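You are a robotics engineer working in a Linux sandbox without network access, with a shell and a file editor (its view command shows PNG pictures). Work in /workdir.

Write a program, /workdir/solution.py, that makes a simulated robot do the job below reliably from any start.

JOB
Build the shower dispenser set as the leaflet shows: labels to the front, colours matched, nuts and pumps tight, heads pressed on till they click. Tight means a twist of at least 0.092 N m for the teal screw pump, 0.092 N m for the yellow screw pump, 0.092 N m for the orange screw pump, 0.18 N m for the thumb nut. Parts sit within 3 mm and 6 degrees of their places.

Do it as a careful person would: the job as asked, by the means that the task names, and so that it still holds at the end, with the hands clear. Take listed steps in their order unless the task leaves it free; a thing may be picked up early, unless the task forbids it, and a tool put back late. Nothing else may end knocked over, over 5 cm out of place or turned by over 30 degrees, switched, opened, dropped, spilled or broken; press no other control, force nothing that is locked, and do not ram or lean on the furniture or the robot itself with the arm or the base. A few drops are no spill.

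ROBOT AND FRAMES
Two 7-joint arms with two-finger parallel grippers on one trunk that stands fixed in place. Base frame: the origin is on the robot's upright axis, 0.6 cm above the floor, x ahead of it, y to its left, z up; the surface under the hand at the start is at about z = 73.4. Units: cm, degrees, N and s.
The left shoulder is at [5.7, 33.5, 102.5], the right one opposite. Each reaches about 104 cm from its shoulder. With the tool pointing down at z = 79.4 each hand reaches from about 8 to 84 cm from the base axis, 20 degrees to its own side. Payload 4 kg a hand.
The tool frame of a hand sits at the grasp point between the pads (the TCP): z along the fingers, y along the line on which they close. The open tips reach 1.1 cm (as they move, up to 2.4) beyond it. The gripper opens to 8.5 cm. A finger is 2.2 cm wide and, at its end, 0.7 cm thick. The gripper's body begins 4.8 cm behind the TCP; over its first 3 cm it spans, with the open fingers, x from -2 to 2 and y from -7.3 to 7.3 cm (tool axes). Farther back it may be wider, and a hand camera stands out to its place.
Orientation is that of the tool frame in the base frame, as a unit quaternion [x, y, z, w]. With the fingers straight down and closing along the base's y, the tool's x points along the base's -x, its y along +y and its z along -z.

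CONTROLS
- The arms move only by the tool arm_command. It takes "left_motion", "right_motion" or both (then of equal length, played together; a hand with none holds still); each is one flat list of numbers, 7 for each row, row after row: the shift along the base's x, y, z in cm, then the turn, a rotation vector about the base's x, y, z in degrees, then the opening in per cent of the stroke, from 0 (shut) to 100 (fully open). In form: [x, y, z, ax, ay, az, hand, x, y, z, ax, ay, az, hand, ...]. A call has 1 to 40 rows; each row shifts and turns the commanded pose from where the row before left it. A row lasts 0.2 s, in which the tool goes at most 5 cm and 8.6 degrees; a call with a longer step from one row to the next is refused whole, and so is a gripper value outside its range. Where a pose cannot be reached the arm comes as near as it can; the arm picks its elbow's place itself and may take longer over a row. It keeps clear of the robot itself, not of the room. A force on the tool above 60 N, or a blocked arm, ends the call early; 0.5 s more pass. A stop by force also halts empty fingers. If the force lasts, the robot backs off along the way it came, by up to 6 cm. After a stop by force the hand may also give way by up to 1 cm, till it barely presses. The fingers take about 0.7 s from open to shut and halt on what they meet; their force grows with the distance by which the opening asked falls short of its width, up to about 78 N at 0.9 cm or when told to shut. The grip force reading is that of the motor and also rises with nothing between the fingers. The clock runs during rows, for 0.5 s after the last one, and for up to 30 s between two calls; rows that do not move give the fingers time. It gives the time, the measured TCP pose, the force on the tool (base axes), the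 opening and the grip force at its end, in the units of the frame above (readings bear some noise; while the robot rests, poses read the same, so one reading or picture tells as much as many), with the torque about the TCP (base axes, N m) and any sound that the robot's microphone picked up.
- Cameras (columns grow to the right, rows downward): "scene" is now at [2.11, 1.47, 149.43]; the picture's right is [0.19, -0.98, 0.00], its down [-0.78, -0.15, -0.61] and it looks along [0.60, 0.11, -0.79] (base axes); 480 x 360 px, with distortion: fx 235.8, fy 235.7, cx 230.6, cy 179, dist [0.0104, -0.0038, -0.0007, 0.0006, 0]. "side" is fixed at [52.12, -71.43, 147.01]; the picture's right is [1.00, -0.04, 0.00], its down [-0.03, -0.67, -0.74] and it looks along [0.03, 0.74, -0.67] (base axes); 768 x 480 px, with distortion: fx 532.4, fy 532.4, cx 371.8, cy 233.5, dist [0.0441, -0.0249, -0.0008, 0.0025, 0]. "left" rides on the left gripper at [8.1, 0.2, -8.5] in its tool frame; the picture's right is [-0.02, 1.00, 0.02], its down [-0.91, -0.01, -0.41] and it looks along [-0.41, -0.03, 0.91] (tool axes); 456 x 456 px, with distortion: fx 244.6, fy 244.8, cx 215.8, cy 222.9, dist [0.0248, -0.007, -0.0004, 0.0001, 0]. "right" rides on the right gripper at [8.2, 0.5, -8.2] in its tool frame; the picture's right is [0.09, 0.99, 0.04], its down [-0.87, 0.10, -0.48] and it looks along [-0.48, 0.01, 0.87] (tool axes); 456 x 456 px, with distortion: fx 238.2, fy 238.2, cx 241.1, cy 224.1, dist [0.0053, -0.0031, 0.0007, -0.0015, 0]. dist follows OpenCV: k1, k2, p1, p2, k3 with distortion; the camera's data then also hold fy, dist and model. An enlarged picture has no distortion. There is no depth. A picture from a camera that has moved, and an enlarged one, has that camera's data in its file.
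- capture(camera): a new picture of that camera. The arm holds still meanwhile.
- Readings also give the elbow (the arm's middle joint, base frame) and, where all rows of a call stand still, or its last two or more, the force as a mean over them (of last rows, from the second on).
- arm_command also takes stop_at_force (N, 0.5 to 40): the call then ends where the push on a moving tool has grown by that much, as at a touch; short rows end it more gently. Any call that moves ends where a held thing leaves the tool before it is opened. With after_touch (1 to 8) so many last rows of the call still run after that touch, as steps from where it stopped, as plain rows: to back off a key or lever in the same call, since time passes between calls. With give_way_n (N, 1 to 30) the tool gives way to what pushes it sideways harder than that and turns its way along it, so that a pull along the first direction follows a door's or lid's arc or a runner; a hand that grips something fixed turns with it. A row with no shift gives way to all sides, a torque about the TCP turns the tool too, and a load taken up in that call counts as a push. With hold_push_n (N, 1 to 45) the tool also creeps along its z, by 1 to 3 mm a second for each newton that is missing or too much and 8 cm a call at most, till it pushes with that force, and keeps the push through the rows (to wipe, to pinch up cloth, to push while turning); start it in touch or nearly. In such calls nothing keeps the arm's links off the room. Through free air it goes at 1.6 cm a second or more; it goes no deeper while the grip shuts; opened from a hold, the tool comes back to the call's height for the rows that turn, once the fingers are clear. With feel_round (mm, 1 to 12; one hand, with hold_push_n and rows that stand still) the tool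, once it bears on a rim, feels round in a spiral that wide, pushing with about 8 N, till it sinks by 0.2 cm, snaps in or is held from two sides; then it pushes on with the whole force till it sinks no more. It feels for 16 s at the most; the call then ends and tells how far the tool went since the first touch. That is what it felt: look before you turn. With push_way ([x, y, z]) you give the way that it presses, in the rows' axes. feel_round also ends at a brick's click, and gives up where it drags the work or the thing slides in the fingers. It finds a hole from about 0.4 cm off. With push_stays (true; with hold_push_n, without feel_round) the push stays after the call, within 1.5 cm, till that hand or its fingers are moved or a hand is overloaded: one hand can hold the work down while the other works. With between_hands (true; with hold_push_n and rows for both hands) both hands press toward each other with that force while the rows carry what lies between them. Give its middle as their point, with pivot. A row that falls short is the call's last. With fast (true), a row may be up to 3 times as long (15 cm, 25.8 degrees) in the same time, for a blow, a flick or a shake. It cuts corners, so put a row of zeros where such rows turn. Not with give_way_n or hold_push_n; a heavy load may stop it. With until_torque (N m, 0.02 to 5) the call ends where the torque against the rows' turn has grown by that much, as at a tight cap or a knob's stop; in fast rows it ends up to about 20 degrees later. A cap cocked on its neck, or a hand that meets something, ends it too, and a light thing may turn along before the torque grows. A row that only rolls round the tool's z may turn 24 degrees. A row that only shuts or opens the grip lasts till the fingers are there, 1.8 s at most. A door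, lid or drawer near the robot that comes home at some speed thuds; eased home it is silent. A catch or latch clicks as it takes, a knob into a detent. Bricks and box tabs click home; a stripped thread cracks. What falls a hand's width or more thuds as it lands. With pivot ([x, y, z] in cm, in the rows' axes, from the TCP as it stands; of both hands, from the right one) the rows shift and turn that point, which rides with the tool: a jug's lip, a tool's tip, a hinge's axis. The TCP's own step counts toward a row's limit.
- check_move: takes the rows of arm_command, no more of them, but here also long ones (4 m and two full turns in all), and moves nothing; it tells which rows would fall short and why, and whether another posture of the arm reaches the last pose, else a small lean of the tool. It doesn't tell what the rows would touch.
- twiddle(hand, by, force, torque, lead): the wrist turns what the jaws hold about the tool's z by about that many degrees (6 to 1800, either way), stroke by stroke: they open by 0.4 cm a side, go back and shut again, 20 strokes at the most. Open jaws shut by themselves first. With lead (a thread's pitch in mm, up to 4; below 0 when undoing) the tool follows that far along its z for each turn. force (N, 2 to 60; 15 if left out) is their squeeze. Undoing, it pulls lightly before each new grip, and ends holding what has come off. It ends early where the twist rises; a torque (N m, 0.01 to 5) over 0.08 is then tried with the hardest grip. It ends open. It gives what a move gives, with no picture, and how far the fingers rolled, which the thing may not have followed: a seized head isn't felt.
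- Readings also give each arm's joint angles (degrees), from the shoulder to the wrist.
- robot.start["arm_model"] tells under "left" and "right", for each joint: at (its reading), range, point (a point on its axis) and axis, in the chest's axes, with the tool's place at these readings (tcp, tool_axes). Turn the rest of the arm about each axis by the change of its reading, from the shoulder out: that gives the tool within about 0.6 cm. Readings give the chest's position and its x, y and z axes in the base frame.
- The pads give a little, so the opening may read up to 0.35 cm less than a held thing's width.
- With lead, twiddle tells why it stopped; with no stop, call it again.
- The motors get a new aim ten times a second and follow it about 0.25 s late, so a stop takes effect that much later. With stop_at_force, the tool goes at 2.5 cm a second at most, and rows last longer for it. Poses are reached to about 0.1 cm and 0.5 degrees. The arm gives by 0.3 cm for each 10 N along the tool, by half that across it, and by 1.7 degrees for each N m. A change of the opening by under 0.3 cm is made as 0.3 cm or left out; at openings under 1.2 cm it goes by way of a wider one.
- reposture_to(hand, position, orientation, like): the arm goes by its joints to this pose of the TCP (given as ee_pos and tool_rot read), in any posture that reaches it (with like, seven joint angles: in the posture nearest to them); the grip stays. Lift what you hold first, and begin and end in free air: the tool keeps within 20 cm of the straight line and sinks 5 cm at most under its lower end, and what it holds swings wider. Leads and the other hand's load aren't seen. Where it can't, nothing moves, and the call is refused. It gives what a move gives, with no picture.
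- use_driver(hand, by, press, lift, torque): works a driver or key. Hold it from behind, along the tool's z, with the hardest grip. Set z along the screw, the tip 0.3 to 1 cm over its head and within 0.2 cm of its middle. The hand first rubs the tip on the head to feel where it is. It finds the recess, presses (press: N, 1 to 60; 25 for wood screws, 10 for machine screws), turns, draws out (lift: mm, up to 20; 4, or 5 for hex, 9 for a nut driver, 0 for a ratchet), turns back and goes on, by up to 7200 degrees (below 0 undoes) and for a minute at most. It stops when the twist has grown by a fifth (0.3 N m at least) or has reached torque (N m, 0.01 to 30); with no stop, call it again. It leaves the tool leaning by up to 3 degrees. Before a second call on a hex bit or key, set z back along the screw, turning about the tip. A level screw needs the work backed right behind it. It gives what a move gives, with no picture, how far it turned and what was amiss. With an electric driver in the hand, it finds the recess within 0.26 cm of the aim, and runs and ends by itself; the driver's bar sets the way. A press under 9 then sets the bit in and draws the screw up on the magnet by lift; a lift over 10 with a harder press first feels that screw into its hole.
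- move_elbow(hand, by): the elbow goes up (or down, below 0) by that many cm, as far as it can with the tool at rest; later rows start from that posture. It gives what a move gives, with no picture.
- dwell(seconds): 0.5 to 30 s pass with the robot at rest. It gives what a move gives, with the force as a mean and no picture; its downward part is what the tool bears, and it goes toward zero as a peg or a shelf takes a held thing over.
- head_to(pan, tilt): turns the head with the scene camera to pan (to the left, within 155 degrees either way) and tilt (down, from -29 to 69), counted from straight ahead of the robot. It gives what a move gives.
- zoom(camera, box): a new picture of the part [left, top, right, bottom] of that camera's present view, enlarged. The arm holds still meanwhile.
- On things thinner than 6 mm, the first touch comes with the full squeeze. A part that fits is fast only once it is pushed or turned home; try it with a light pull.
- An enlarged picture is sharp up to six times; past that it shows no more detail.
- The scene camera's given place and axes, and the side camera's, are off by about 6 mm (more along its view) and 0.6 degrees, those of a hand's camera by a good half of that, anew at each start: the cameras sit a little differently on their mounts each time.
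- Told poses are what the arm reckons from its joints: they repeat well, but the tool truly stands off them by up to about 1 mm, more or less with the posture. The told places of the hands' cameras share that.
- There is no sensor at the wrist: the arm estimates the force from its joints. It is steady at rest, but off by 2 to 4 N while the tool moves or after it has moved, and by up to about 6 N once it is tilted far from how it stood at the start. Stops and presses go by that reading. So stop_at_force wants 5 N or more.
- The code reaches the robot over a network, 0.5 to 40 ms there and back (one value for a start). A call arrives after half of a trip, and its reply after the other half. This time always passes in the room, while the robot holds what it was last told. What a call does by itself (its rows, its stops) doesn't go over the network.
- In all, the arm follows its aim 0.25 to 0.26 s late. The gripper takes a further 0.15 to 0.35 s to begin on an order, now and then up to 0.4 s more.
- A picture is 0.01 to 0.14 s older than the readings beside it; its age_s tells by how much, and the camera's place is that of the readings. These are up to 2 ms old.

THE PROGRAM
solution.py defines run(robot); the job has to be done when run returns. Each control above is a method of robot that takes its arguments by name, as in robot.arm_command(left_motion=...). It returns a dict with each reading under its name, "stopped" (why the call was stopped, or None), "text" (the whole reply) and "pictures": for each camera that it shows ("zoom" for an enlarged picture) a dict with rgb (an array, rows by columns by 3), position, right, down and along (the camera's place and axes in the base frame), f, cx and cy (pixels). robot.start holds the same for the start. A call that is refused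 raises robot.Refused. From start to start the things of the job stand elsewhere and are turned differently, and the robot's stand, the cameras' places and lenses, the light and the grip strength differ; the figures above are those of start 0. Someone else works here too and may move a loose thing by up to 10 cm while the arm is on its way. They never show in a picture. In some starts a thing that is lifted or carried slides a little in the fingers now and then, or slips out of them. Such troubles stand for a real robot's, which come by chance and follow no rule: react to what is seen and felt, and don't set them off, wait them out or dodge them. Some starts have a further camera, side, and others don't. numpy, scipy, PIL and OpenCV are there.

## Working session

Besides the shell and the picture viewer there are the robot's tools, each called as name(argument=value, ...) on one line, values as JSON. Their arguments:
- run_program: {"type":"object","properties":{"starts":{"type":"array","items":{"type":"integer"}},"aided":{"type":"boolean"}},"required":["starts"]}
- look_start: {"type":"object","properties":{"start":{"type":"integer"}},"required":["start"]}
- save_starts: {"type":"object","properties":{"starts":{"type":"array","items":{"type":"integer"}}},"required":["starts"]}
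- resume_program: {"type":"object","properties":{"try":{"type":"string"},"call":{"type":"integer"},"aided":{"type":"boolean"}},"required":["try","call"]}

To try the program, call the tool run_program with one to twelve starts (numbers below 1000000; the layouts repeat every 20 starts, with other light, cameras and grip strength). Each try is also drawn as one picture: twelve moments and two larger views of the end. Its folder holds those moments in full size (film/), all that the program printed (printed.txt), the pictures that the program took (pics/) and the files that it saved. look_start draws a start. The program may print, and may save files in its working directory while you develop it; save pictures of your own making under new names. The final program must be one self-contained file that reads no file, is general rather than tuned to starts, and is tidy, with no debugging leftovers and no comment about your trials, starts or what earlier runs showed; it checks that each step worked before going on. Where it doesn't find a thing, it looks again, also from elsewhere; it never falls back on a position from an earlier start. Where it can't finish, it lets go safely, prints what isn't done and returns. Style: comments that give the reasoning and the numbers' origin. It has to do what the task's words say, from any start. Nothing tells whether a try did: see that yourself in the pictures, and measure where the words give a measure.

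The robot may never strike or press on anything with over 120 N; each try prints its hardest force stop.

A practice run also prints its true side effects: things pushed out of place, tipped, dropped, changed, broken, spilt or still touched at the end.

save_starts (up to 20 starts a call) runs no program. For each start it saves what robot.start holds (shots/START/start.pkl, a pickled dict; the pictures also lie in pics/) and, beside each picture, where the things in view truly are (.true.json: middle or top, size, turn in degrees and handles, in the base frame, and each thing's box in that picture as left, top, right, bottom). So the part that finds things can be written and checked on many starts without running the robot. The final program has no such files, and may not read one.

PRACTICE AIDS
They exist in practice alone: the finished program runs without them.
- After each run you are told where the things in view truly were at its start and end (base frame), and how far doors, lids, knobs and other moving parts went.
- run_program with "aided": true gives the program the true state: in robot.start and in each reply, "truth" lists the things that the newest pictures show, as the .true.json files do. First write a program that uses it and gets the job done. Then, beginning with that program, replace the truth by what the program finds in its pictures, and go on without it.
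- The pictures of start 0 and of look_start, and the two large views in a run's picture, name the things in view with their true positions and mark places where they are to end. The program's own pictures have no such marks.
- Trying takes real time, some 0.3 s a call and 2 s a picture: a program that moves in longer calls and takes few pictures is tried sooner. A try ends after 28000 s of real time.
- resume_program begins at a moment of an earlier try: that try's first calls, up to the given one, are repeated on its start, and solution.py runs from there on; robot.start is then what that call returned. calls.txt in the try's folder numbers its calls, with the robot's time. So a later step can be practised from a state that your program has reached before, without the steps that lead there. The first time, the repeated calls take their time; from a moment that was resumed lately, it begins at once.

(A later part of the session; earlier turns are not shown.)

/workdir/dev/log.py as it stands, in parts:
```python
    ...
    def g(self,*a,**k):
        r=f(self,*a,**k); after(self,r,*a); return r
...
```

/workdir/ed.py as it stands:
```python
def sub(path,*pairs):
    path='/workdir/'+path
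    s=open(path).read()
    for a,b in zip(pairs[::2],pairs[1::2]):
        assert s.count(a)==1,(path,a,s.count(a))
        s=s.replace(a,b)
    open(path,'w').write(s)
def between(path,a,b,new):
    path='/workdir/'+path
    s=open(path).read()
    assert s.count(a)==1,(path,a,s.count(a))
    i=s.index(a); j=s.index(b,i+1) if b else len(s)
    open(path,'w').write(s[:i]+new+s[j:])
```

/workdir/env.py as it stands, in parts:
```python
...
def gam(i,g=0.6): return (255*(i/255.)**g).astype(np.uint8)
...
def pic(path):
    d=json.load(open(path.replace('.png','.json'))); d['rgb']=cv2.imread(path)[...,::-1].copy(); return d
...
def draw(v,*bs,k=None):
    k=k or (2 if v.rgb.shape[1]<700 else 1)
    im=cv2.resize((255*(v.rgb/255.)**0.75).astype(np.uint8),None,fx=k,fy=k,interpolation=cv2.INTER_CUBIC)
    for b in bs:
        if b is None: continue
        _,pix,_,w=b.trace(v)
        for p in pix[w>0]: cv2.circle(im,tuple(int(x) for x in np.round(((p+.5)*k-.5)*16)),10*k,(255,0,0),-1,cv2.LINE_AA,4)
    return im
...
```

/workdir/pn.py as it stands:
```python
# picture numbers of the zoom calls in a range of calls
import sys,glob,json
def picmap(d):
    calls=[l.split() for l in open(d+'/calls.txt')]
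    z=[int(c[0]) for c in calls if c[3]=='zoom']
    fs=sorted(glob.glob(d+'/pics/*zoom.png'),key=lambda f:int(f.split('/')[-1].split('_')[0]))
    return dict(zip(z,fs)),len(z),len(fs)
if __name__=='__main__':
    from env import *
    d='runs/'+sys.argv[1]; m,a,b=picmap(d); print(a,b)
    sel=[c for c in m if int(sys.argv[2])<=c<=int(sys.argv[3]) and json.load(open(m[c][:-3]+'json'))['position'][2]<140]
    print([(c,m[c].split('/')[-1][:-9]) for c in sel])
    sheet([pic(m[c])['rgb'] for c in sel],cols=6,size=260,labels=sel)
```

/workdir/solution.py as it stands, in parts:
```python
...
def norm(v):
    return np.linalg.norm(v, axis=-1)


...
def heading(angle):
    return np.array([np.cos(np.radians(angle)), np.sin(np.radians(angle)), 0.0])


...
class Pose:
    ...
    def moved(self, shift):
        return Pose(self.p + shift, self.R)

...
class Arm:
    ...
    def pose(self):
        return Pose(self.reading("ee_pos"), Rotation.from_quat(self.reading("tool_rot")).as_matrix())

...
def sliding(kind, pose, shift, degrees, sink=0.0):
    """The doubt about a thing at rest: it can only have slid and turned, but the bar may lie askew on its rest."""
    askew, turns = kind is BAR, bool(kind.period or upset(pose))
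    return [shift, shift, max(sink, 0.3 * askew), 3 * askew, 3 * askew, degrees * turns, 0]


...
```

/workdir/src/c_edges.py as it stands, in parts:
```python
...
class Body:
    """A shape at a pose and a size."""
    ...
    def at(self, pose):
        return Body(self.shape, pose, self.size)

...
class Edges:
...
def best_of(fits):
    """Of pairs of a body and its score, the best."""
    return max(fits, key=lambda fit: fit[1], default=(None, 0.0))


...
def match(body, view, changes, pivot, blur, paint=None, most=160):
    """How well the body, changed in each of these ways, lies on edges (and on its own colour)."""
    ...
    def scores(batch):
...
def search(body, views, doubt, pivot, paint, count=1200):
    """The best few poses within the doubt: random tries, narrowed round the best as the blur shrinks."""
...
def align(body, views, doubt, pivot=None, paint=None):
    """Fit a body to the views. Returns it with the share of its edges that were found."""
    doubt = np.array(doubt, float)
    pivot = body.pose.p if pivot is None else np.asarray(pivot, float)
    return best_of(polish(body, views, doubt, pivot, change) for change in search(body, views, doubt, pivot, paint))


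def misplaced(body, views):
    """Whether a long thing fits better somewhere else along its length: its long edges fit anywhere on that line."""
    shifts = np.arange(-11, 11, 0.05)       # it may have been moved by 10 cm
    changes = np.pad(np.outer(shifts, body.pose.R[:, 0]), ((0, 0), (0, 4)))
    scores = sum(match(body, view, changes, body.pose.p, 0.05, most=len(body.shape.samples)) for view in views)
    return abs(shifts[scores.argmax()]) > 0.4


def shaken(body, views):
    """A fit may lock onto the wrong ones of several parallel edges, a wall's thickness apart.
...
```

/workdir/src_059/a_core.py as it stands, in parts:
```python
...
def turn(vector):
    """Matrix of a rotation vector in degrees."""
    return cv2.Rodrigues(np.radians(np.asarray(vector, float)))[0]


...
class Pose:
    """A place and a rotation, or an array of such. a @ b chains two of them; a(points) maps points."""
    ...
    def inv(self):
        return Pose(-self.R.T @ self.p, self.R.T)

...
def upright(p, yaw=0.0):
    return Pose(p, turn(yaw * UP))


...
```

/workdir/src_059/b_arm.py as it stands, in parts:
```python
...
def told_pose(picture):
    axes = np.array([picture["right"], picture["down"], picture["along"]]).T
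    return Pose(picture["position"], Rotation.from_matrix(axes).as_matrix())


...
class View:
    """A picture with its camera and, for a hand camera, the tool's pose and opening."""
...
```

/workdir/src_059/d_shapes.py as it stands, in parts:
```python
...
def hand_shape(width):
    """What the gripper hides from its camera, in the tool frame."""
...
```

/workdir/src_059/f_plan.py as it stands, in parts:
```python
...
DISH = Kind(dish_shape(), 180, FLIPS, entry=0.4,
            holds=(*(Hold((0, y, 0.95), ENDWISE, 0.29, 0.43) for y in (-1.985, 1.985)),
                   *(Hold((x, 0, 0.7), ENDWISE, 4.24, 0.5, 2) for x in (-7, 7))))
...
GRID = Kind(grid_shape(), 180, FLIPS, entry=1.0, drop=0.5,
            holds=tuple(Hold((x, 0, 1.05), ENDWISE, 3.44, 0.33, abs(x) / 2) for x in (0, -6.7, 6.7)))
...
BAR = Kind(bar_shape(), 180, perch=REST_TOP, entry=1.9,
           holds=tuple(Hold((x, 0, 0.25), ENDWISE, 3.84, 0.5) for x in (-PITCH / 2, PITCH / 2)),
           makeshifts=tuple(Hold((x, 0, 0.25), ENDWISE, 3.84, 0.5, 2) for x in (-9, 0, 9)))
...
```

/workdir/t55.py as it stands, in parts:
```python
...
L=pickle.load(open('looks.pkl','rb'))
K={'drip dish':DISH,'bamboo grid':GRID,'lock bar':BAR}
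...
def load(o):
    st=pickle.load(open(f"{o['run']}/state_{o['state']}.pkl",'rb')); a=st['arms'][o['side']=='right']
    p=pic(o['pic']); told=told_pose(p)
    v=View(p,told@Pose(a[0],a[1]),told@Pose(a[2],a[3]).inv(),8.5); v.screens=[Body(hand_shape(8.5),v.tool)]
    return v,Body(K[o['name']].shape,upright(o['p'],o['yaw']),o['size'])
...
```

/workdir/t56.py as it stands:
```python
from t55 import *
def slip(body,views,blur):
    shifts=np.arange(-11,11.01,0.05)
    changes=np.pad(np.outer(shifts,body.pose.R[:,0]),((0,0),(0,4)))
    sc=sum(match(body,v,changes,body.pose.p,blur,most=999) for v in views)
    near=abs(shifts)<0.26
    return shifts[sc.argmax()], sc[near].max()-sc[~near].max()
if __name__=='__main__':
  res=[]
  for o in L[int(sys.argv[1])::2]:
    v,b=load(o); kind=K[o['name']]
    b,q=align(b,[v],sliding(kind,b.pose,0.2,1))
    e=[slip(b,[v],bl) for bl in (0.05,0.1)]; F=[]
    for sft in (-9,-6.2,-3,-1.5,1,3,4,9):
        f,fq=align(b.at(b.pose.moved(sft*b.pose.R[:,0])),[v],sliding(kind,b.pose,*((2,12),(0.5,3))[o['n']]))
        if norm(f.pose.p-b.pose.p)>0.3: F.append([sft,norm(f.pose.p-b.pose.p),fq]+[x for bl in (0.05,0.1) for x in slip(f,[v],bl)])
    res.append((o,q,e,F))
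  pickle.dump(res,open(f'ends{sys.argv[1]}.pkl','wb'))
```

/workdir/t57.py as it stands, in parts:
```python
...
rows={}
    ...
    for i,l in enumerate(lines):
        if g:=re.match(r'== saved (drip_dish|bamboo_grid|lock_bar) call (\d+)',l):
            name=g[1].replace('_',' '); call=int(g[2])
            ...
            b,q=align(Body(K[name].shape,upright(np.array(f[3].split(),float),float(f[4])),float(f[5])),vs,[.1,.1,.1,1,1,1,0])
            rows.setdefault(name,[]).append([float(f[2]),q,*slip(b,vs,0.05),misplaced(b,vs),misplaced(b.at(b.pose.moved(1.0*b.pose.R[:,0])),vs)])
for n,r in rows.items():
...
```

```bash
cd /workdir && python - <<'EOF'
s=open('t57.py').read()
a=s.index("            ks=[k"); b=s.index("            rows.setdefault")
s=s[:a]+'''            ks=[k for k in m if k<=call][-3::2]; opts=[]
            for a in job.arms:
                vs=[]
                for k in ks:
                    p=pic(m[k]); told=told_pose(p)
                    v=View(p,told@a.correction,told@a.told_mount.inv(),8.5); v.screens=[Body(hand_shape(8.5),v.tool),stand]; vs.append(v)
                opts.append((*align(Body(K[name].shape,upright(np.array(f[3].split(),float),float(f[4])),float(f[5])),vs,[.1,.1,.1,1,1,1,0]),vs))
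            b,q,vs=max(opts,key=lambda o:o[1])
'''+s[b:]
open('t57.py','w').write(s)
EOF
python t57.py
```

```text
drip dish 32 qdiff 0.017551415346715338 off [0. 0. 0. 0.] margin [0.126 0.135 0.141 0.145 0.153] 0.0 32.0
bamboo grid 31 qdiff 0.029731428385239123 off [0.   0.05 0.2  0.5 ] margin [-0.015  0.008  0.129  0.149  0.156] 1.0 31.0
lock bar 32 qdiff 0.023325874354228615 off [0. 0. 0. 0.] margin [0.296 0.371 0.374 0.394 0.434] 0.0 32.0
```

```bash
cd /workdir && python - <<'EOF'
s=open('t57.py').read()
s=s.replace("            rows.setdefault","""            if slip(b,vs,0.05)[1]<0.05: print(d,lines[i-2],lines[i-1],slip(b,vs,0.05)); IM+=[draw(v,b) for v in vs]
            rows.setdefault""").replace("rows={}","rows={}; IM=[]").replace("drip_dish|bamboo_grid|lock_bar","bamboo_grid")+"\nsheet(IM,cols=2,size=760)\n"
open('t58.py','w').write(s)
EOF
python t58.py
```

```text
runs/031_start140    fit022 check q=0.64 d [ 0.    0.06 -0.27  1.79  0.65  0.14] at [65.15  7.72 74.43] yaw -165.6 size 0.969 0.3s check bamboo grid True [ 0.02  0.05 -0.27] yaw -180 tilt 2 (np.float64(0.20000000000015916), np.float64(0.007795075865652201))
runs/032_start140    fit022 check q=0.63 d [-0.21 -0.04 -0.29  1.73  0.57 -0.24] at [64.91  7.59 74.43] yaw -165.9 size 0.969 0.2s check bamboo grid True [-0.22  0.01 -0.29] yaw 180 tilt 2 (np.float64(-0.4999999999998508), np.float64(-0.014647112918065197))
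bamboo grid 31 qdiff 0.029731428385239123 off [0.   0.05 0.2  0.5 ] margin [-0.015  0.008  0.129  0.149  0.156] 1.0 31.0
```

View /workdir/pics/m.png

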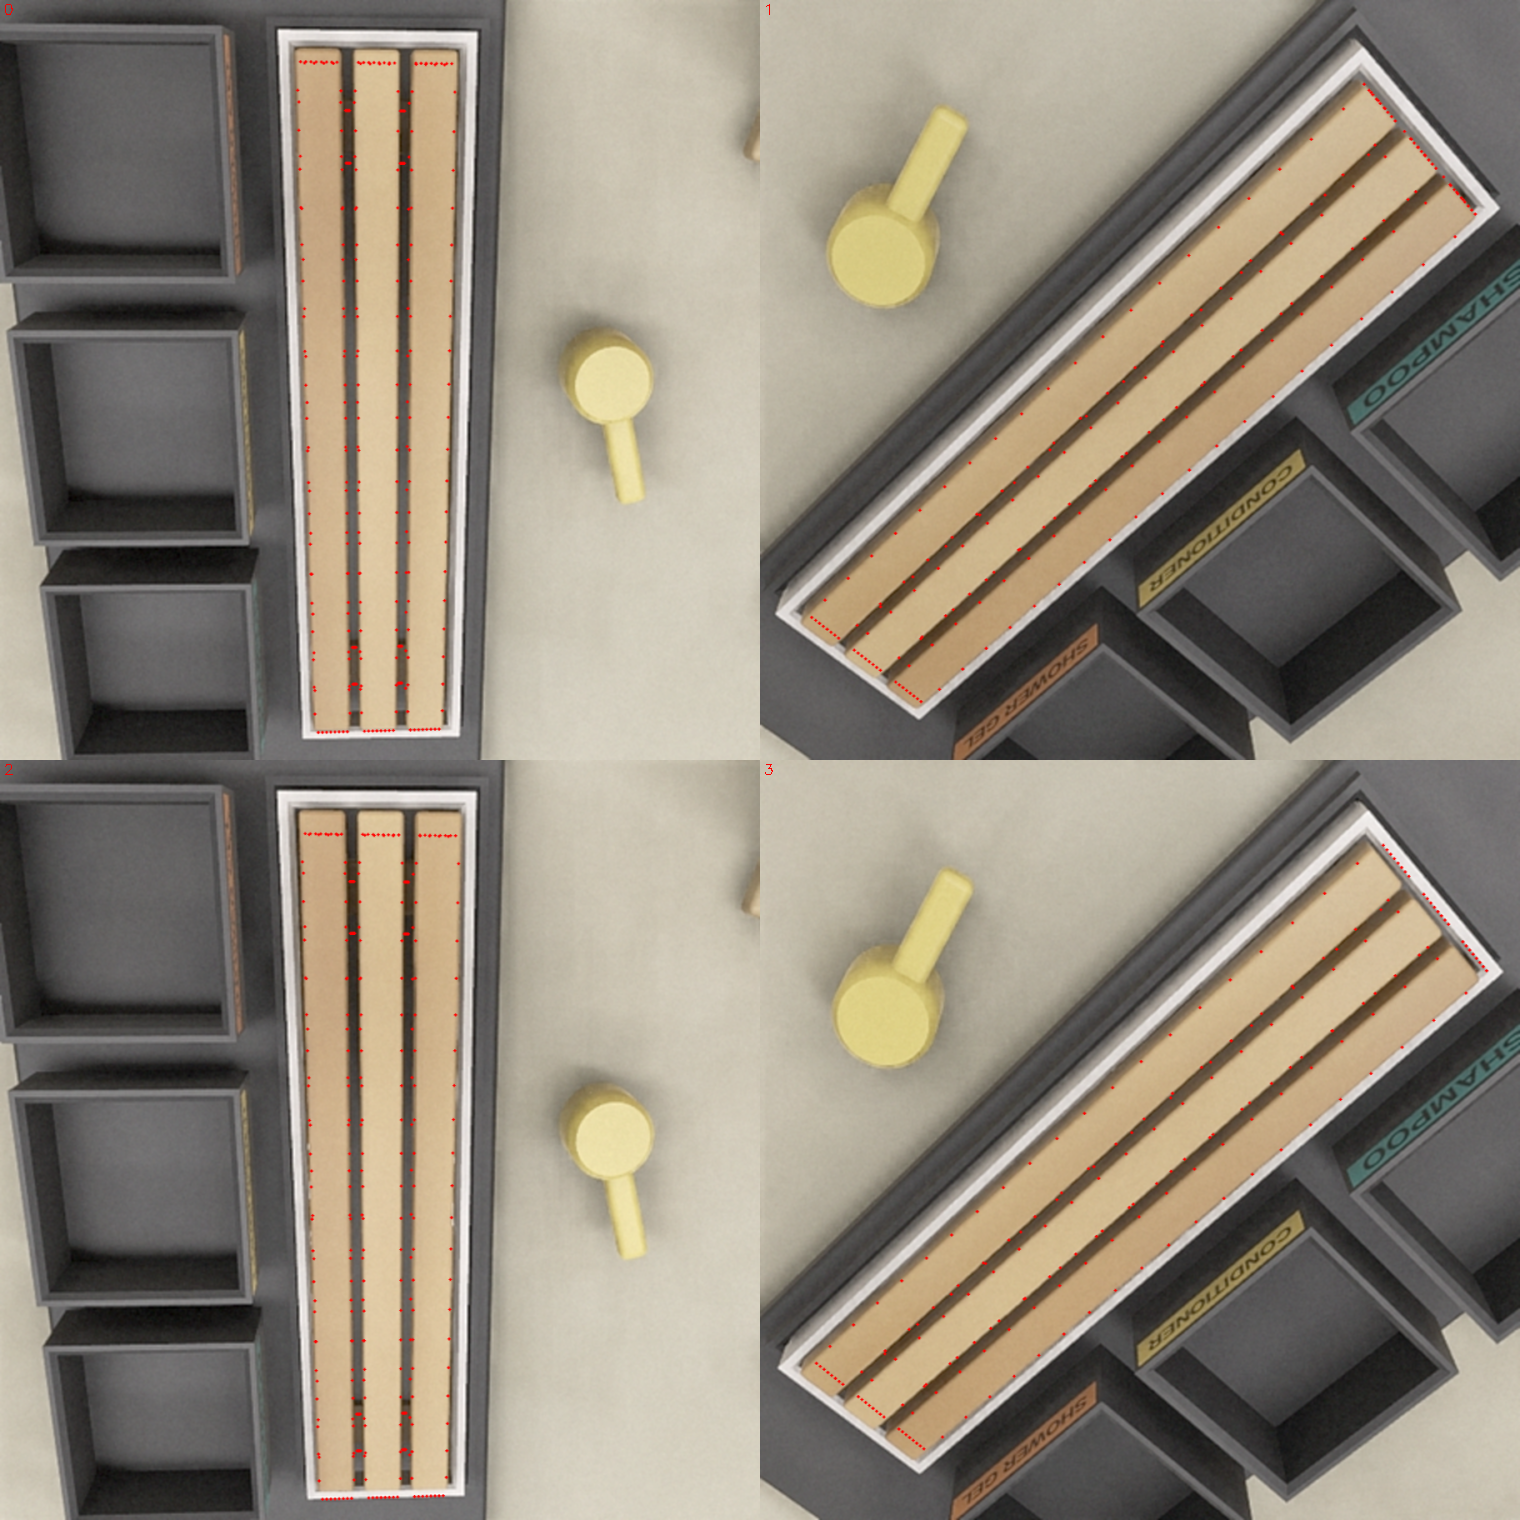

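```bash
cd /workdir && cat > e1.py <<'EOF'
from ed import *
sub('src/c_edges.py','''    return abs(shifts[scores.argmax()]) > 0.4
''','''    return abs(shifts[scores.argmax()]) > 1     # less than that may only be the other side of a wall
''')
EOF
PYTHONPATH=. python e1.py; rm e1.py; ./mk; awk 'length>120' solution.py
grep -h -A1 "look q=0.[0-3]\|look q=0.4[0-4]" runs/0[2-5]*/log.txt | grep -v '^--' | cut -c1-100 | paste - - | sed 's/  */ /g' | cut -c1-150 | sort -k3 | head -60
```

```text
SETBACK File "solution.py", line 2034, in fetch if level or (kind is FLASK and not self.read_l	 fit226 look q=0.30 d [-0.03 0.26 0. 0. -0. -0.01] at [
SETBACK File "solution.py", line 2038, in fetch self.pick(part, grasp) ~~~~~~~~~^^^^^^^^^^	 fit005 look q=0.43 d [-0.09 0.03 0. 0. 0. 0.02] at [47.91 
SETBACK File "solution.py", line 2038, in fetch self.pick(part, grasp) ~~~~~~~~~^^^^^^^^^^	 fit041 look q=0.36 d [-0.03 -0.03 0. 0. 0. -0. ] at [48.32
SETBACK File "solution.py", line 2038, in fetch self.pick(part, grasp) ~~~~~~~~~^^^^^^^^^^	 fit062 look q=0.21 d [1.1 1.31 0. 0. 0. 0.57] at [54.1 -9.
SETBACK File "solution.py", line 2038, in fetch self.pick(part, grasp) ~~~~~~~~~^^^^^^^^^^	 fit105 look q=0.27 d [ 0.46 -0.77 0. 0. -0. 2.39] at [54.6
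SETBACK File "solution.py", line 2038, in fetch self.pick(part, grasp) ~~~~~~~~~^^^^^^^^^^	 fit125 look q=0.44 d [-0.03 0.02 0. 0. 0. 0. ] at [ 57.97 
SETBACK File "solution.py", line 2038, in fetch self.pick(part, grasp) ~~~~~~~~~^^^^^^^^^^	 fit230 look q=0.44 d [-0. 0.03 0. 0. 0. -0.02] at [58.6 9.
SETBACK File "solution.py", line 2038, in fetch self.pick(part, grasp) ~~~~~~~~~^^^^^^^^^^	 fit236 look q=0.19 d [ 1.78 -0.63 0. 0. 0. 9.76] at [49.39
SETBACK File "solution.py", line 2038, in fetch self.pick(part, grasp) ~~~~~~~~~^^^^^^^^^^	 fit238 look q=0.20 d [-1.4 -0.08 0. 0. -0. 0.65] at [ 55.7
SETBACK File "solution.py", line 2046, in fetch self.pick(part, grasp) ~~~~~~~~~^^^^^^^^^^	 fit009 look q=0.33 d [ 0.63 -0.28 0. 0. 0. 3.09] at [52.23
SETBACK File "solution.py", line 2046, in fetch self.pick(part, grasp) ~~~~~~~~~^^^^^^^^^^	 fit018 look q=0.16 d [ -1.72 0.71 0. 0. -0. -10.97] at [53
SETBACK File "solution.py", line 2046, in fetch self.pick(part, grasp) ~~~~~~~~~^^^^^^^^^^	 fit029 look q=0.12 d [ -0.66 0.7 0. 0. -0. -15.64] at [55.
SETBACK File "solution.py", line 2046, in fetch self.pick(part, grasp) ~~~~~~~~~^^^^^^^^^^	 fit038 look q=0.11 d [ 1.41 0.18 0. -0. 0. -0.68] at [57.8
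SETBACK File "solution.py", line 2046, in fetch self.pick(part, grasp) ~~~~~~~~~^^^^^^^^^^	 fit064 look q=0.44 d [ 0.02 -0. 0. 0. 0. 0. ] at [ 58.08 -
SETBACK File "solution.py", line 2123, in pick self.take_hold(part, grasp) ~~~~~~~~~~~~~~^	 fit073 look q=0.44 d [ 0.06 -0.05 0. 0. 0. 0. ] at [ 42.88
SETBACK File "solution.py", line 2123, in pick self.take_hold(part, grasp) ~~~~~~~~~~~~~~^	 fit075 look q=0.04 d [-0.19 0.23 0. 0. 0. 0. ] at [ 45.16 
SETBACK File "solution.py", line 2166, in pick self.take_hold(part, grasp) ~~~~~~~~~~~~~~^	
SETBACK File "solution.py", line 2258, in fetch self.pick(part, grasp) ~~~~~~~~~^^^^^^^^^^	 fit054 look q=0.22 d [ 2.09 2.19 0. 0. -0. -3.52] at [58.4
 route [(57, -37, 4), (57, -37, 7), (51, -1, 11), (63, 34, 15)]	 fit015 look q=0.20 d [ 0.04 -0.36 0. 0. 0. 0.1 ] at [34.86 13.86 73.88] yaw 170.7 siz
 route [(39, -4, 3), (39, -4, 7), (57, -3, 21), (57, -3, 20)]	 fit009 look q=0.27 d [ 0.97 0.37 0. 0. 0. -11.36] at [57.3 -5.06 82.23] yaw -131.
 fit011 look q=0.09 d [ 0.69 -0.69 0. 0. 0. 2.05] at [39.46 -4.04 74.31] yaw 77.9 size 0	SETBACK File "solution.py", line 1770, in fetch self.pick(par
 fit094 look q=0.18 d [-0.64 0.23 0. 0. 0. 0. ] at [57.61 11.67 84.86] yaw -17.9 size 	SETBACK File "solution.py", line 2236, in install arm = self.sc
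 fit107 look q=0.19 d [-0.57 0.07 0. 0. 0. 0. ] at [63.27 12.57 84.91] yaw 32.2 size 0	SETBACK File "solution.py", line 2218, in install arm = self.sc
 fit015 look q=0.25 d [-0.22 0.56 0. 0. 0. 0.02] at [28.84 22.04 74.95] yaw 87.5 size 0	SETBACK File "solution.py", line 2127, in pick self.take_hold(
 fit214 look q=0.27 d [-0.03 -0.15 0. 0. 0. 0.75] at [ 72.44 -25.37 84.7 ] yaw -0.4 siz	SETBACK File "solution.py", line 1916, in fetch self.pick(part
 fit006 look q=0.37 d [ 0.21 -0.45 0. 0. 0. -0.02] at [38.07 6.02 73.81] yaw 71.6 size 1	SETBACK File "solution.py", line 2140, in pick self.take_hold
 fit006 look q=0.37 d [ 0.61 -0.5 0. 0. 0. -0.04] at [31.86 1.75 74.93] yaw 81.0 size 0	SETBACK File "solution.py", line 1821, in fetch self.pick(part
 fit021 look q=0.40 d [ 0. 0.02 0. 0. 0. -0.04] at [48.1 -4.55 73.22] yaw 0.6 size 1.	 #153 t=403 arm_command {'stop_at_force': 7.0} l [48.08, -6.68, 
 fit033 look q=0.40 d [-0.08 -0.06 0. -0. 0. -0.27] at [56.3 7.28 88.22] yaw 83.9 size 1	 fit034 look q=0.39 d [-0.01 -0. 0. -0. -0. 0.14] at [56.29 7
 fit015 look q=0.41 d [ 0.02 -0.08 0. 0. 0. 0.04] at [ 38.27 -17.51 74.51] yaw 97.0 siz	 route [(38, -17, 4), (38, -17, 7), (58, 7, 7), (58, 7, 6)]
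 fit075 look q=0.42 d [-0.02 -0.06 0. 0. 0. 0. ] at [47.27 -2.88 73.96] yaw 0.0 size 1.	 route [(47, -2, 4), (47, -2, 7), (72, 24, 16)]
 fit103 look q=0.42 d [0.12 0.02 0. 0. 0. 0. ] at [61.27 25.73 86.36] yaw 22.3 size 1.045 0	 tw 111:-3 | total 111 tw 110:2 | total 221 tw 110:-1 | to
 fit030 look q=0.43 d [ 0.05 -0.03 0. 0. 0. 0.05] at [48.3 -4.42 73.21] yaw 0.9 size 1.	 fit031 look q=0.30 d [-0.02 -0.04 0. 0. 0. 0.03] at [48.28 -4
 fit074 look q=0.43 d [-0.05 -0.04 0. 0. 0. 0. ] at [ 42.83 -25.42 74.62] yaw 0.0 size	 route [(42, -25, 4), (42, -25, 7), (64, 4, 15)]
 fit080 look q=0.44 d [ 0.01 -0.06 0. 0. 0. 0. ] at [ 43.57 -22.09 74.36] yaw 0.0 size	 route [(43, -22, 4), (43, -22, 7), (50, 17, 16)]
 fit015 look q=0.44 d [ 0.02 -0.01 0. 0. 0. 0.01] at [43.09 19.35 74.68] yaw 157.6 size 	 route [(43, 19, 5), (43, 19, 7), (61, 6, 7), (61, 6, 7)]
 fit020 look q=0.44 d [ 0.02 -0.04 0. 0. 0. 0. ] at [50.77 4.14 74.57] yaw 91.1 size 0	 route [(50, 4, 5), (50, 4, 7), (58, 7, 7), (58, 7, 6)]
 fit074 look q=0.44 d [-0.01 0.1 0. 0. 0. 0. ] at [ 40.48 -24.22 74.79] yaw 0.0 size	 fit075 look q=0.56 d [ 0.03 -0.05 0. 0. 0. 0. ] at [ 40.51 -24.2
 fit082 look q=0.44 d [-0.04 -0.05 0. 0. 0. 0. ] at [ 40.71 -13.37 74.97] yaw 0.0 size	 route [(40, -13, 4), (40, -13, 7), (60, 8, 15), (60, 18, 15)]
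 fit080 look q=0.44 d [-0.05 -0.08 0. -0. -0. 0.2 ] at [65.33 37.71 85.67] yaw -81.3 size 	 #412 t=816 arm_command {'stop_at_force': 7.0} r [64.07, 37
 fit074 look q=0.44 d [-0.06 0.07 0. 0. 0. 0. ] at [ 38.45 -24.24 73.16] yaw 0.0 size	 fit075 look q=0.59 d [-0.05 -0.05 0. 0. 0. 0. ] at [ 38.4 -24.2
 fit064 look q=0.44 d [-0.13 0.19 0. 0. 0. 0. ] at [ 41.44 -11.85 73.96] yaw 0.0 size	 fit065 look q=0.52 d [-0.04 -0.05 0. 0. 0. 0. ] at [ 41.4 -11.9
 fit231 look q=0.51 d [-0. -0.01 0. -0. 0. 0. ] at [58.59 9.65 78.63] yaw -161.6 size	 fit283 look q=0.37 d [-0.02 -0.05 0. 0. 0. 1.86] at [ 44.23 -25
 fit126 look q=0.60 d [0.03 0.01 0. 0. 0. 0. ] at [ 58.01 -12.97 74.29] yaw 120.0 size 0.9	 fit229 look q=0.21 d [ 1.59 0.83 0. -0. 0. -7.8 ] at [ 53.
```

```bash
cd /workdir && cat > e1.py <<'EOF'
from ed import *
between('src/c_edges.py','def misplaced(','def shaken(','''def misplaced(body, views):
    """Whether a long thing fits better somewhere else along its length, or across it.

    Its long edges fit anywhere on their lines, and the edges of one of its sides fit the other side too.
    """
    steps = np.arange(-11, 11, 0.05)        # it may have been moved by 10 cm
    shifts = np.vstack([np.outer(steps, way) for way in (body.pose.R[:, 0], heading(body.pose.yaw + 90))])
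    changes = np.pad(shifts, ((0, 0), (0, 4)))
    scores = sum(match(body, view, changes, body.pose.p, 0.05, most=len(body.shape.samples)) for view in views)
    return norm(shifts[scores.argmax()]) > 1        # less than that may only be the other face of a wall


''')
EOF
PYTHONPATH=. python e1.py; rm e1.py; ./mk; grep -n "def misplaced" -A16 solution.py
cat > t59.py <<'EOF'
from t55 import *
res=[]; rng=np.random.default_rng(1)
for o in L[int(sys.argv[1])::2]:
    if o['q']<0.38: continue
    v,b=load(o); kind=K[o['name']]
    b,q=align(b,[v],sliding(kind,b.pose,0.2,1)); t=time.time(); m=misplaced(b,[v]); t=time.time()-t; F=[]
    for k in range(10):
        s=rng.uniform(2.5,8)*heading(rng.uniform(0,360))
        f,fq=align(b.at(b.pose.moved(s)),[v],sliding(kind,b.pose,*((2,12),(0.5,3))[o['n']]))
        if norm(f.pose.p-b.pose.p)>0.3: F.append([*(b.pose.inv()@f.pose).p[:2],fq,fq>0.38 and not misplaced(f,[v])])
    res.append((o,q,m,F,t))
pickle.dump(res,open(f'ends{sys.argv[1]}.pkl','wb'))
EOF
(python t59.py 0 & python t59.py 1; wait); python - <<'EOF'
import pickle,numpy as np
np.set_printoptions(precision=2,suppress=True,linewidth=200)
R=pickle.load(open('/workdir/ends0.pkl','rb'))+pickle.load(open('/workdir/ends1.pkl','rb'))
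for name in ('drip dish','bamboo grid','lock bar'):
  for n in (0,1):
    r=[x for x in R if x[0]['name']==name and x[0]['n']==n]
    F=np.array([f for x in r for f in x[3]])
    print(name,n,len(r),'true rejected',sum(x[2] for x in r),'t %.2f'%max(x[4] for x in r),'false',len(F),'by share',(F[:,2]>0.38).sum(),'still',F[:,3].sum(),F[F[:,3]>0,:3].round(2).tolist()[:12])
EOF
```

```text
825:def misplaced(body, views):
826-    """Whether a long thing fits better somewhere else along its length, or across it.
827-
828-    Its long edges fit anywhere on their lines, and the edges of one of its sides fit the other side too.
829-    """
830-    steps = np.arange(-11, 11, 0.05)        # it may have been moved by 10 cm
831-    shifts = np.vstack([np.outer(steps, way) for way in (body.pose.R[:, 0], heading(body.pose.yaw + 90))])
832-    changes = np.pad(shifts, ((0, 0), (0, 4)))
833-    scores = sum(match(body, view, changes, body.pose.p, 0.05, most=len(body.shape.samples)) for view in views)
834-    return norm(shifts[scores.argmax()]) > 1        # less than that may only be the other face of a wall
835-
836-
837-def shaken(body, views):
838-    """A fit may lock onto the wrong ones of several parallel edges, a wall's thickness apart.
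839-
840-    Nudge it about by that much, and keep whatever finds more edges.
841-    """
drip dish 0 33 true rejected 0 t 0.03 false 303 by share 125 still 38.0 [[0.3, -0.0, 0.6], [-0.33, -0.0, 0.67], [-2.63, -0.43, 0.4], [0.43, -0.0, 0.66], [0.92, 0.0, 0.62], [-0.0, -0.44, 0.41], [0.6, -0.0, 0.58], [0.32, 0.0, 0.67], [0.0, -0.33, 0.42], [-0.5, 0.0, 0.6], [-0.59, 0.0, 0.62], [0.0, -0.54, 0.41]]
drip dish 1 32 true rejected 0 t 0.03 false 320 by share 29 still 0.0 []
bamboo grid 0 32 true rejected 0 t 0.03 false 292 by share 188 still 10.0 [[0.68, -0.0, 0.48], [0.69, -1.33, 0.42], [0.6, -0.0, 0.5], [-0.64, 0.0, 0.54], [0.55, -0.0, 0.53], [0.62, -1.23, 0.39], [0.66, 0.0, 0.45], [0.73, -1.33, 0.41], [0.35, -0.0, 0.55], [-0.5, -0.0, 0.52]]
bamboo grid 1 30 true rejected 0 t 0.02 false 300 by share 45 still 0.0 []
lock bar 0 32 true rejected 0 t 0.02 false 282 by share 99 still 1.0 [[-0.53, 0.01, 0.55]]
lock bar 1 32 true rejected 0 t 0.02 false 320 by share 43 still 2.0 [[6.9, 0.02, 0.45], [-6.22, -0.0, 0.66]]
```

```bash
cd /workdir && cat > t60.py <<'EOF'
from env import *
import re
from pn import picmap
K={'drip dish':DISH,'bamboo grid':GRID,'lock bar':BAR}
def thumb(i): 
    t=cv2.resize(i.astype(np.float32).mean(2),(24,24),interpolation=cv2.INTER_AREA).ravel(); t-=t.mean(); return t/norm(t)
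for d in sorted(glob.glob('runs/0[1-5]*')):
    if not os.path.exists(d+'/log.txt'): continue
    m,a,b=picmap(d); name=None; call=0; fallen=False; T={}
    for l in open(d+'/log.txt'):
        if g:=re.match(r'== saved (\S+) call (\d+)',l):
            call=int(g[2]); name=None; fallen=g[1].startswith('sb'); sn=g[1]
        elif g:=re.search(r'plan (drip dish|bamboo grid|lock bar) (left|right)',l): name,side=g[1],g[2]
        elif name and fallen and (g:=re.match(r'\s+fit(\d+) look q=(\S+) .* at \[(.*)\] yaw (\S+) size (\S+)',l)):
            if not os.path.exists(f'{d}/fit{g[1]}.jpg') or not m: continue
            t=thumb(cv2.imread(f'{d}/fit{g[1]}.jpg'))
            for f in glob.glob(d+'/pics/*zoom.png'):
                if f not in T: T[f]=thumb(gam(cv2.imread(f),0.75))
            f=max(T,key=lambda f:T[f]@t)
            a=pickle.load(open(f'{d}/state_{sn}.pkl','rb'))['arms'][side=='right']
            p=pic(f); told=told_pose(p); v=View(p,told@Pose(a[0],a[1]),told@Pose(a[2],a[3]).inv(),8.5); v.screens=[Body(hand_shape(8.5),v.tool)]
            b,q=best_of(align(Body(K[name].shape,upright(np.array(g[3].split(),float),float(g[4]))@Pose(R=turn((r,0,0))),float(g[5])),[v],[.05,.05,.05,w,w,.3,0]) for r in (0,90,180,270) for w in (0,20))
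            print(d[5:],name[-4:],g[2],'%.2f'%q,'t%.0f'%b.pose.tilt,misplaced(b,[v]),end=' | ')
EOF
python t60.py; python t57.py
```

```text
017_start1 dish 0.68 0.78 t1 False | 017_start1 dish 0.50 0.66 t1 False | 017_start1 dish 0.71 0.81 t1 False | 017_start1 dish 0.50 0.68 t1 False | 017_start1 dish 0.73 0.83 t1 False | 017_start1 dish 0.48 0.68 t1 False | 017_start1 dish 0.70 0.81 t1 False | 017_start1 dish 0.50 0.67 t0 False | 017_start1 dish 0.71 0.86 t178 False | 017_start1 dish 0.50 0.66 t1 False | 017_start1 dish 0.74 0.84 t1 False | 017_start1 dish 0.50 0.67 t0 False | 021_start2 dish 0.73 0.83 t0 False | 021_start2 dish 0.09 0.19 t118 True | 021_start2 dish 0.79 0.84 t0 False | 021_start2 dish 0.77 0.79 t1 False | 023_start43 dish 0.72 0.79 t177 False | 023_start43 dish 0.62 0.69 t175 False | 023_start43 dish 0.76 0.81 t0 False | 023_start43 dish 0.75 0.81 t0 False | 023_start43 grid 0.84 0.72 t0 False | 023_start43 grid 0.66 0.63 t90 False | 023_start43  bar 0.84 0.84 t2 False | 023_start43  bar 0.88 0.88 t0 False | 023_start48 dish 0.80 0.84 t1 False | 023_start48 dish 0.64 0.83 t1 False | 023_start48 dish 0.80 0.86 t1 False | 023_start48 dish 0.71 0.79 t1 False | 023_start48  bar 0.94 0.94 t1 False | 023_start48  bar 0.86 0.86 t0 False | 023_start48  bar 0.96 0.96 t1 False | 023_start48  bar 0.94 0.94 t1 False | 023_start48  bar 0.96 0.96 t1 False | 023_start48  bar 0.92 0.92 t0 False | 024_start104 dish 0.76 0.85 t179 False | 024_start104 dish 0.81 0.82 t0 False | 024_start107 grid 0.88 0.75 t3 False | 024_start107 grid 0.69 0.61 t3 False | 024_start110  bar 0.72 0.87 t1 False | 024_start110  bar 0.57 0.87 t0 False | 024_start110  bar 0.72 0.82 t2 False | 024_start110  bar 0.66 0.81 t2 False | 024_start113  bar 0.73 0.78 t4 False | 024_start113  bar 0.58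 0.62 t0 False | 024_start113  bar 0.92 0.92 t1 False | 024_start113  bar 0.87 0.87 t0 False | 031_start157  bar 0.95 0.95 t0 False | 031_start157  bar 0.90 0.90 t0 False | 033_start161 dish 0.57 0.61 t175 False | 033_start161 dish 0.56 0.57 t172 False | 033_start161 dish 0.59 0.53 t180 False | 033_start161 dish 0.68 0.47 t177 False | 033_start161 dish 0.48 0.52 t113 False | 033_start161 dish 0.40 0.55 t1 False | 033_start161 dish 0.49 0.57 t113 False | 033_start161 dish 0.48 0.55 t0 False | 033_start161 dish 0.43 0.56 t169 False | 033_start161 dish 0.30 0.50 t3 False | 033_start161 dish 0.51 0.53 t1 False | 033_start161 dish 0.49 0.55 t1 False | 033_start161 dish 0.45 0.57 t113 False | 033_start161 dish 0.36 0.50 t113 False | 033_start161  bar 0.96 0.96 t1 False | 033_start161  bar 0.97 0.97 t0 False | 033_start165 dish 0.52 0.67 t178 False | 033_start165 dish 0.46 0.59 t127 False | 033_start165 dish 0.56 0.73 t164 False | 033_start165 dish 0.46 0.58 t171 False | 033_start172 dish 0.78 0.84 t6 False | 033_start172 dish 0.65 0.67 t6 False | 033_start172 grid 0.68 0.69 t0 False | 033_start172 grid 0.52 0.55 t1 False | 033_start178 grid 0.65 0.68 t1 False | 033_start178 grid 0.60 0.61 t1 False | 033_start178  bar 0.88 0.88 t1 False | 033_start178  bar 0.86 0.86 t0 False | 034_start161 dish 0.81 0.81 t168 False | 034_start161 dish 0.63 0.72 t169 True | 034_start161 dish 0.16 0.28 t98 False | 034_start161 dish 0.61 0.62 t166 False | 034_start161 dish 0.98 0.89 t167 False | 034_start161 dish 0.12 0.38 t156 True | 034_start161 dish 0.59 0.52 t173 False | 034_start161 dish 0.77 0.84 t173 False | 034_start161 dish 0.11 0.37 t99 True | 034_start161 dish 0.81 0.84 t0 False | 034_start161 dish 0.89 0.90 t0 False | 044_start211 grid 0.65 0.69 t90 False | 044_start211 grid 0.53 0.68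 t89 False | 049_start228 grid 0.69 0.69 t0 False | 049_start228 grid 0.61 0.61 t0 False | 051_start239 dish 0.81 0.81 t1 False | 051_start239 dish 0.81 0.91 t0 False | 051_start252 grid 0.58 0.66 t1 False | 051_start252 grid 0.44 0.58 t91 True | drip dish 32 qdiff 0.017551415346715338 off [0. 0. 0. 0.] margin [0.126 0.135 0.141 0.145 0.153] 0.0 0.0
bamboo grid 31 qdiff 0.029731428385239123 off [0.   0.05 0.2  0.5 ] margin [-0.015  0.008  0.129  0.149  0.156] 0.0 4.0
lock bar 32 qdiff 0.023325874354228615 off [0. 0. 0. 0.] margin [0.296 0.371 0.374 0.394 0.434] 0.0 0.0
```

```bash
cd /workdir && python - <<'EOF'
s=open('t60.py').read()
s=s.replace("sorted(glob.glob('runs/0[1-5]*'))","['runs/034_start161','runs/051_start252']").replace("for r in (0,90,180,270)","for r in ((0,180) if 'dish' in name else (0,))")
s=s.replace("K={","IM=[]\nK={")+"            if g[2] in ('0.63','0.44'): IM.append(draw(v,b))\nsheet(IM,cols=2,size=700)\n"
open('t61.py','w').write(s)
EOF
python t61.py; grep -B3 -A3 "look q=0.63" runs/034_start161/log.txt | cut -c1-200 | head -12
```

```text
034_start161 dish 0.81 0.81 t168 False | 034_start161 dish 0.63 0.72 t169 True | 034_start161 dish 0.16 0.13 t157 False | 034_start161 dish 0.61 0.62 t166 False | 034_start161 dish 0.98 0.89 t167 False | 034_start161 dish 0.12 0.38 t156 True | 034_start161 dish 0.59 0.52 t173 False | 034_start161 dish 0.77 0.84 t173 False | 034_start161 dish 0.11 0.16 t180 False | 034_start161 dish 0.81 0.84 t0 False | 034_start161 dish 0.89 0.90 t0 False | 051_start252 grid 0.58 0.66 t1 False | 051_start252 grid 0.44 0.55 t1 False | drip dish(1) 0.33; best 0.39; inspect fit012 drip dish [61.35 -0.16 75.86] yaw -128 tilt 167
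plan drip dish right cost 11.0 w 4.5 lean 43  to [55.67 -5.43 82.23] yaw 120 tilt 80
   fit013 look q=0.81 d [ 0.01 -0.01  0.    0.   -0.   -0.36] at [61.36 -0.18 75.86] yaw -128.7 size 1.054 0.1s
   fit014 look q=0.63 d [ 0.31  0.42  0.   -0.   -0.    0.19] at [61.67  0.25 75.86] yaw -128.5 size 1.054 0.1s
   route [(65, 5, 5), (65, 5, 7), (67, -6, 7), (55, -6, 7), (55, -6, 5)]
   fit015 see_load q=0.34 d [ 0.01  0.18  0.22  0.01 -1.71  1.59] at [ 7.37  0.17 -0.55] yaw 1.8 size 1.054 0.1s
   fit016 <genexpr> q=0.74 d [-0.74 -0.24  0.26 -0.3   1.92 -1.8 ] at [ 6.63 -0.07 -0.29] yaw 0.0 size 1.054 0.1s
```

View /workdir/pics/m.png

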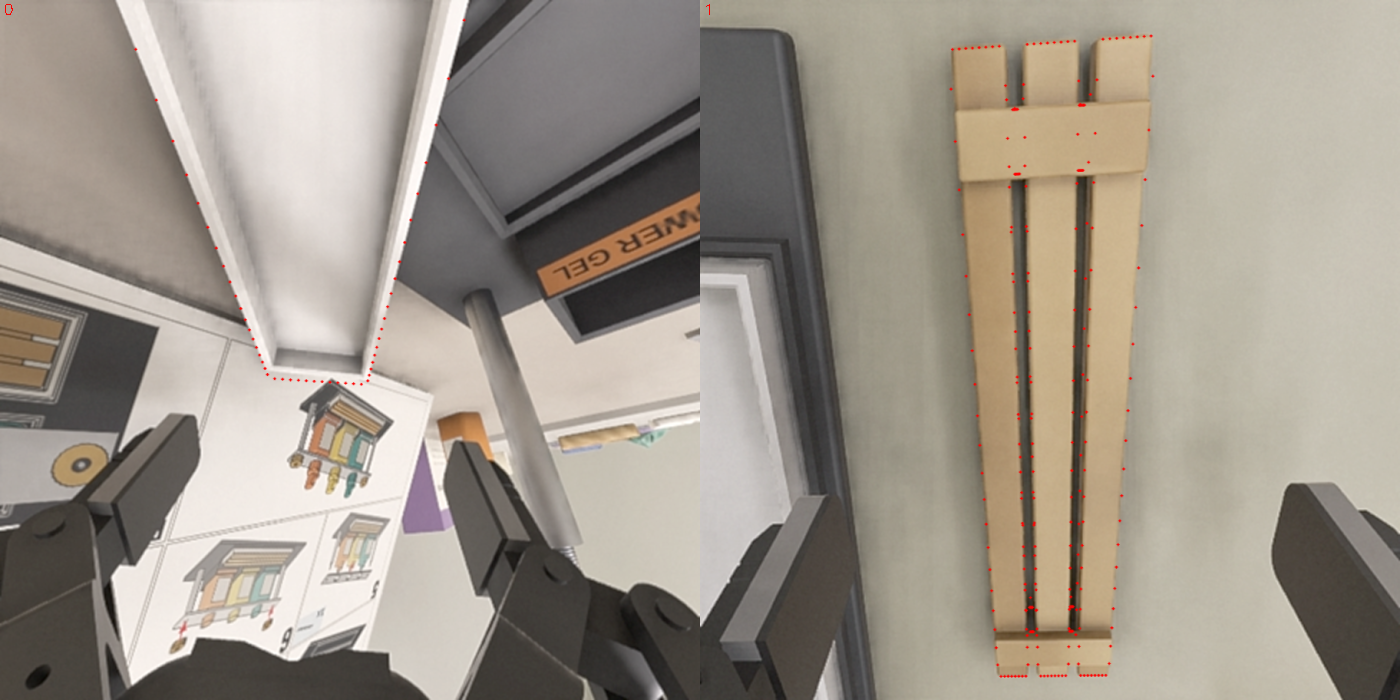

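```bash
cd /workdir && ./mk && awk 'length>120' solution.py; diff final_059.py solution.py; cp solution.py final_063.py; rm -rf src_063; cp -r src src_063
```

```text
824a825,836
> def misplaced(body, views):
>     """Whether a long thing fits better somewhere else along its length, or across it.
> 
>     Its long edges fit anywhere on their lines, and the edges of one of its sides fit the other side too.
>     """
>     steps = np.arange(-11, 11, 0.05)        # it may have been moved by 10 cm
>     shifts = np.vstack([np.outer(steps, way) for way in (body.pose.R[:, 0], heading(body.pose.yaw + 90))])
>     changes = np.pad(shifts, ((0, 0), (0, 4)))
>     scores = sum(match(body, view, changes, body.pose.p, 0.05, most=len(body.shape.samples)) for view in views)
>     return norm(shifts[scores.argmax()]) > 1        # less than that may only be the other face of a wall
> 
> 
2132,2133c2144,2145
<         part.body = body if share > 0.38 else None
<         if part.body is None:
---
>         if share <= 0.38 or (part.kind in LONG and misplaced(body, [view])):
>             part.body = None
2134a2147
>         part.body = body
2531c2544
<                 if share > 0.35 and self.sits(part, place):
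---
>                 if share > 0.35 and self.sits(part, place) and not (part.kind in LONG and misplaced(part.body, close)):
```

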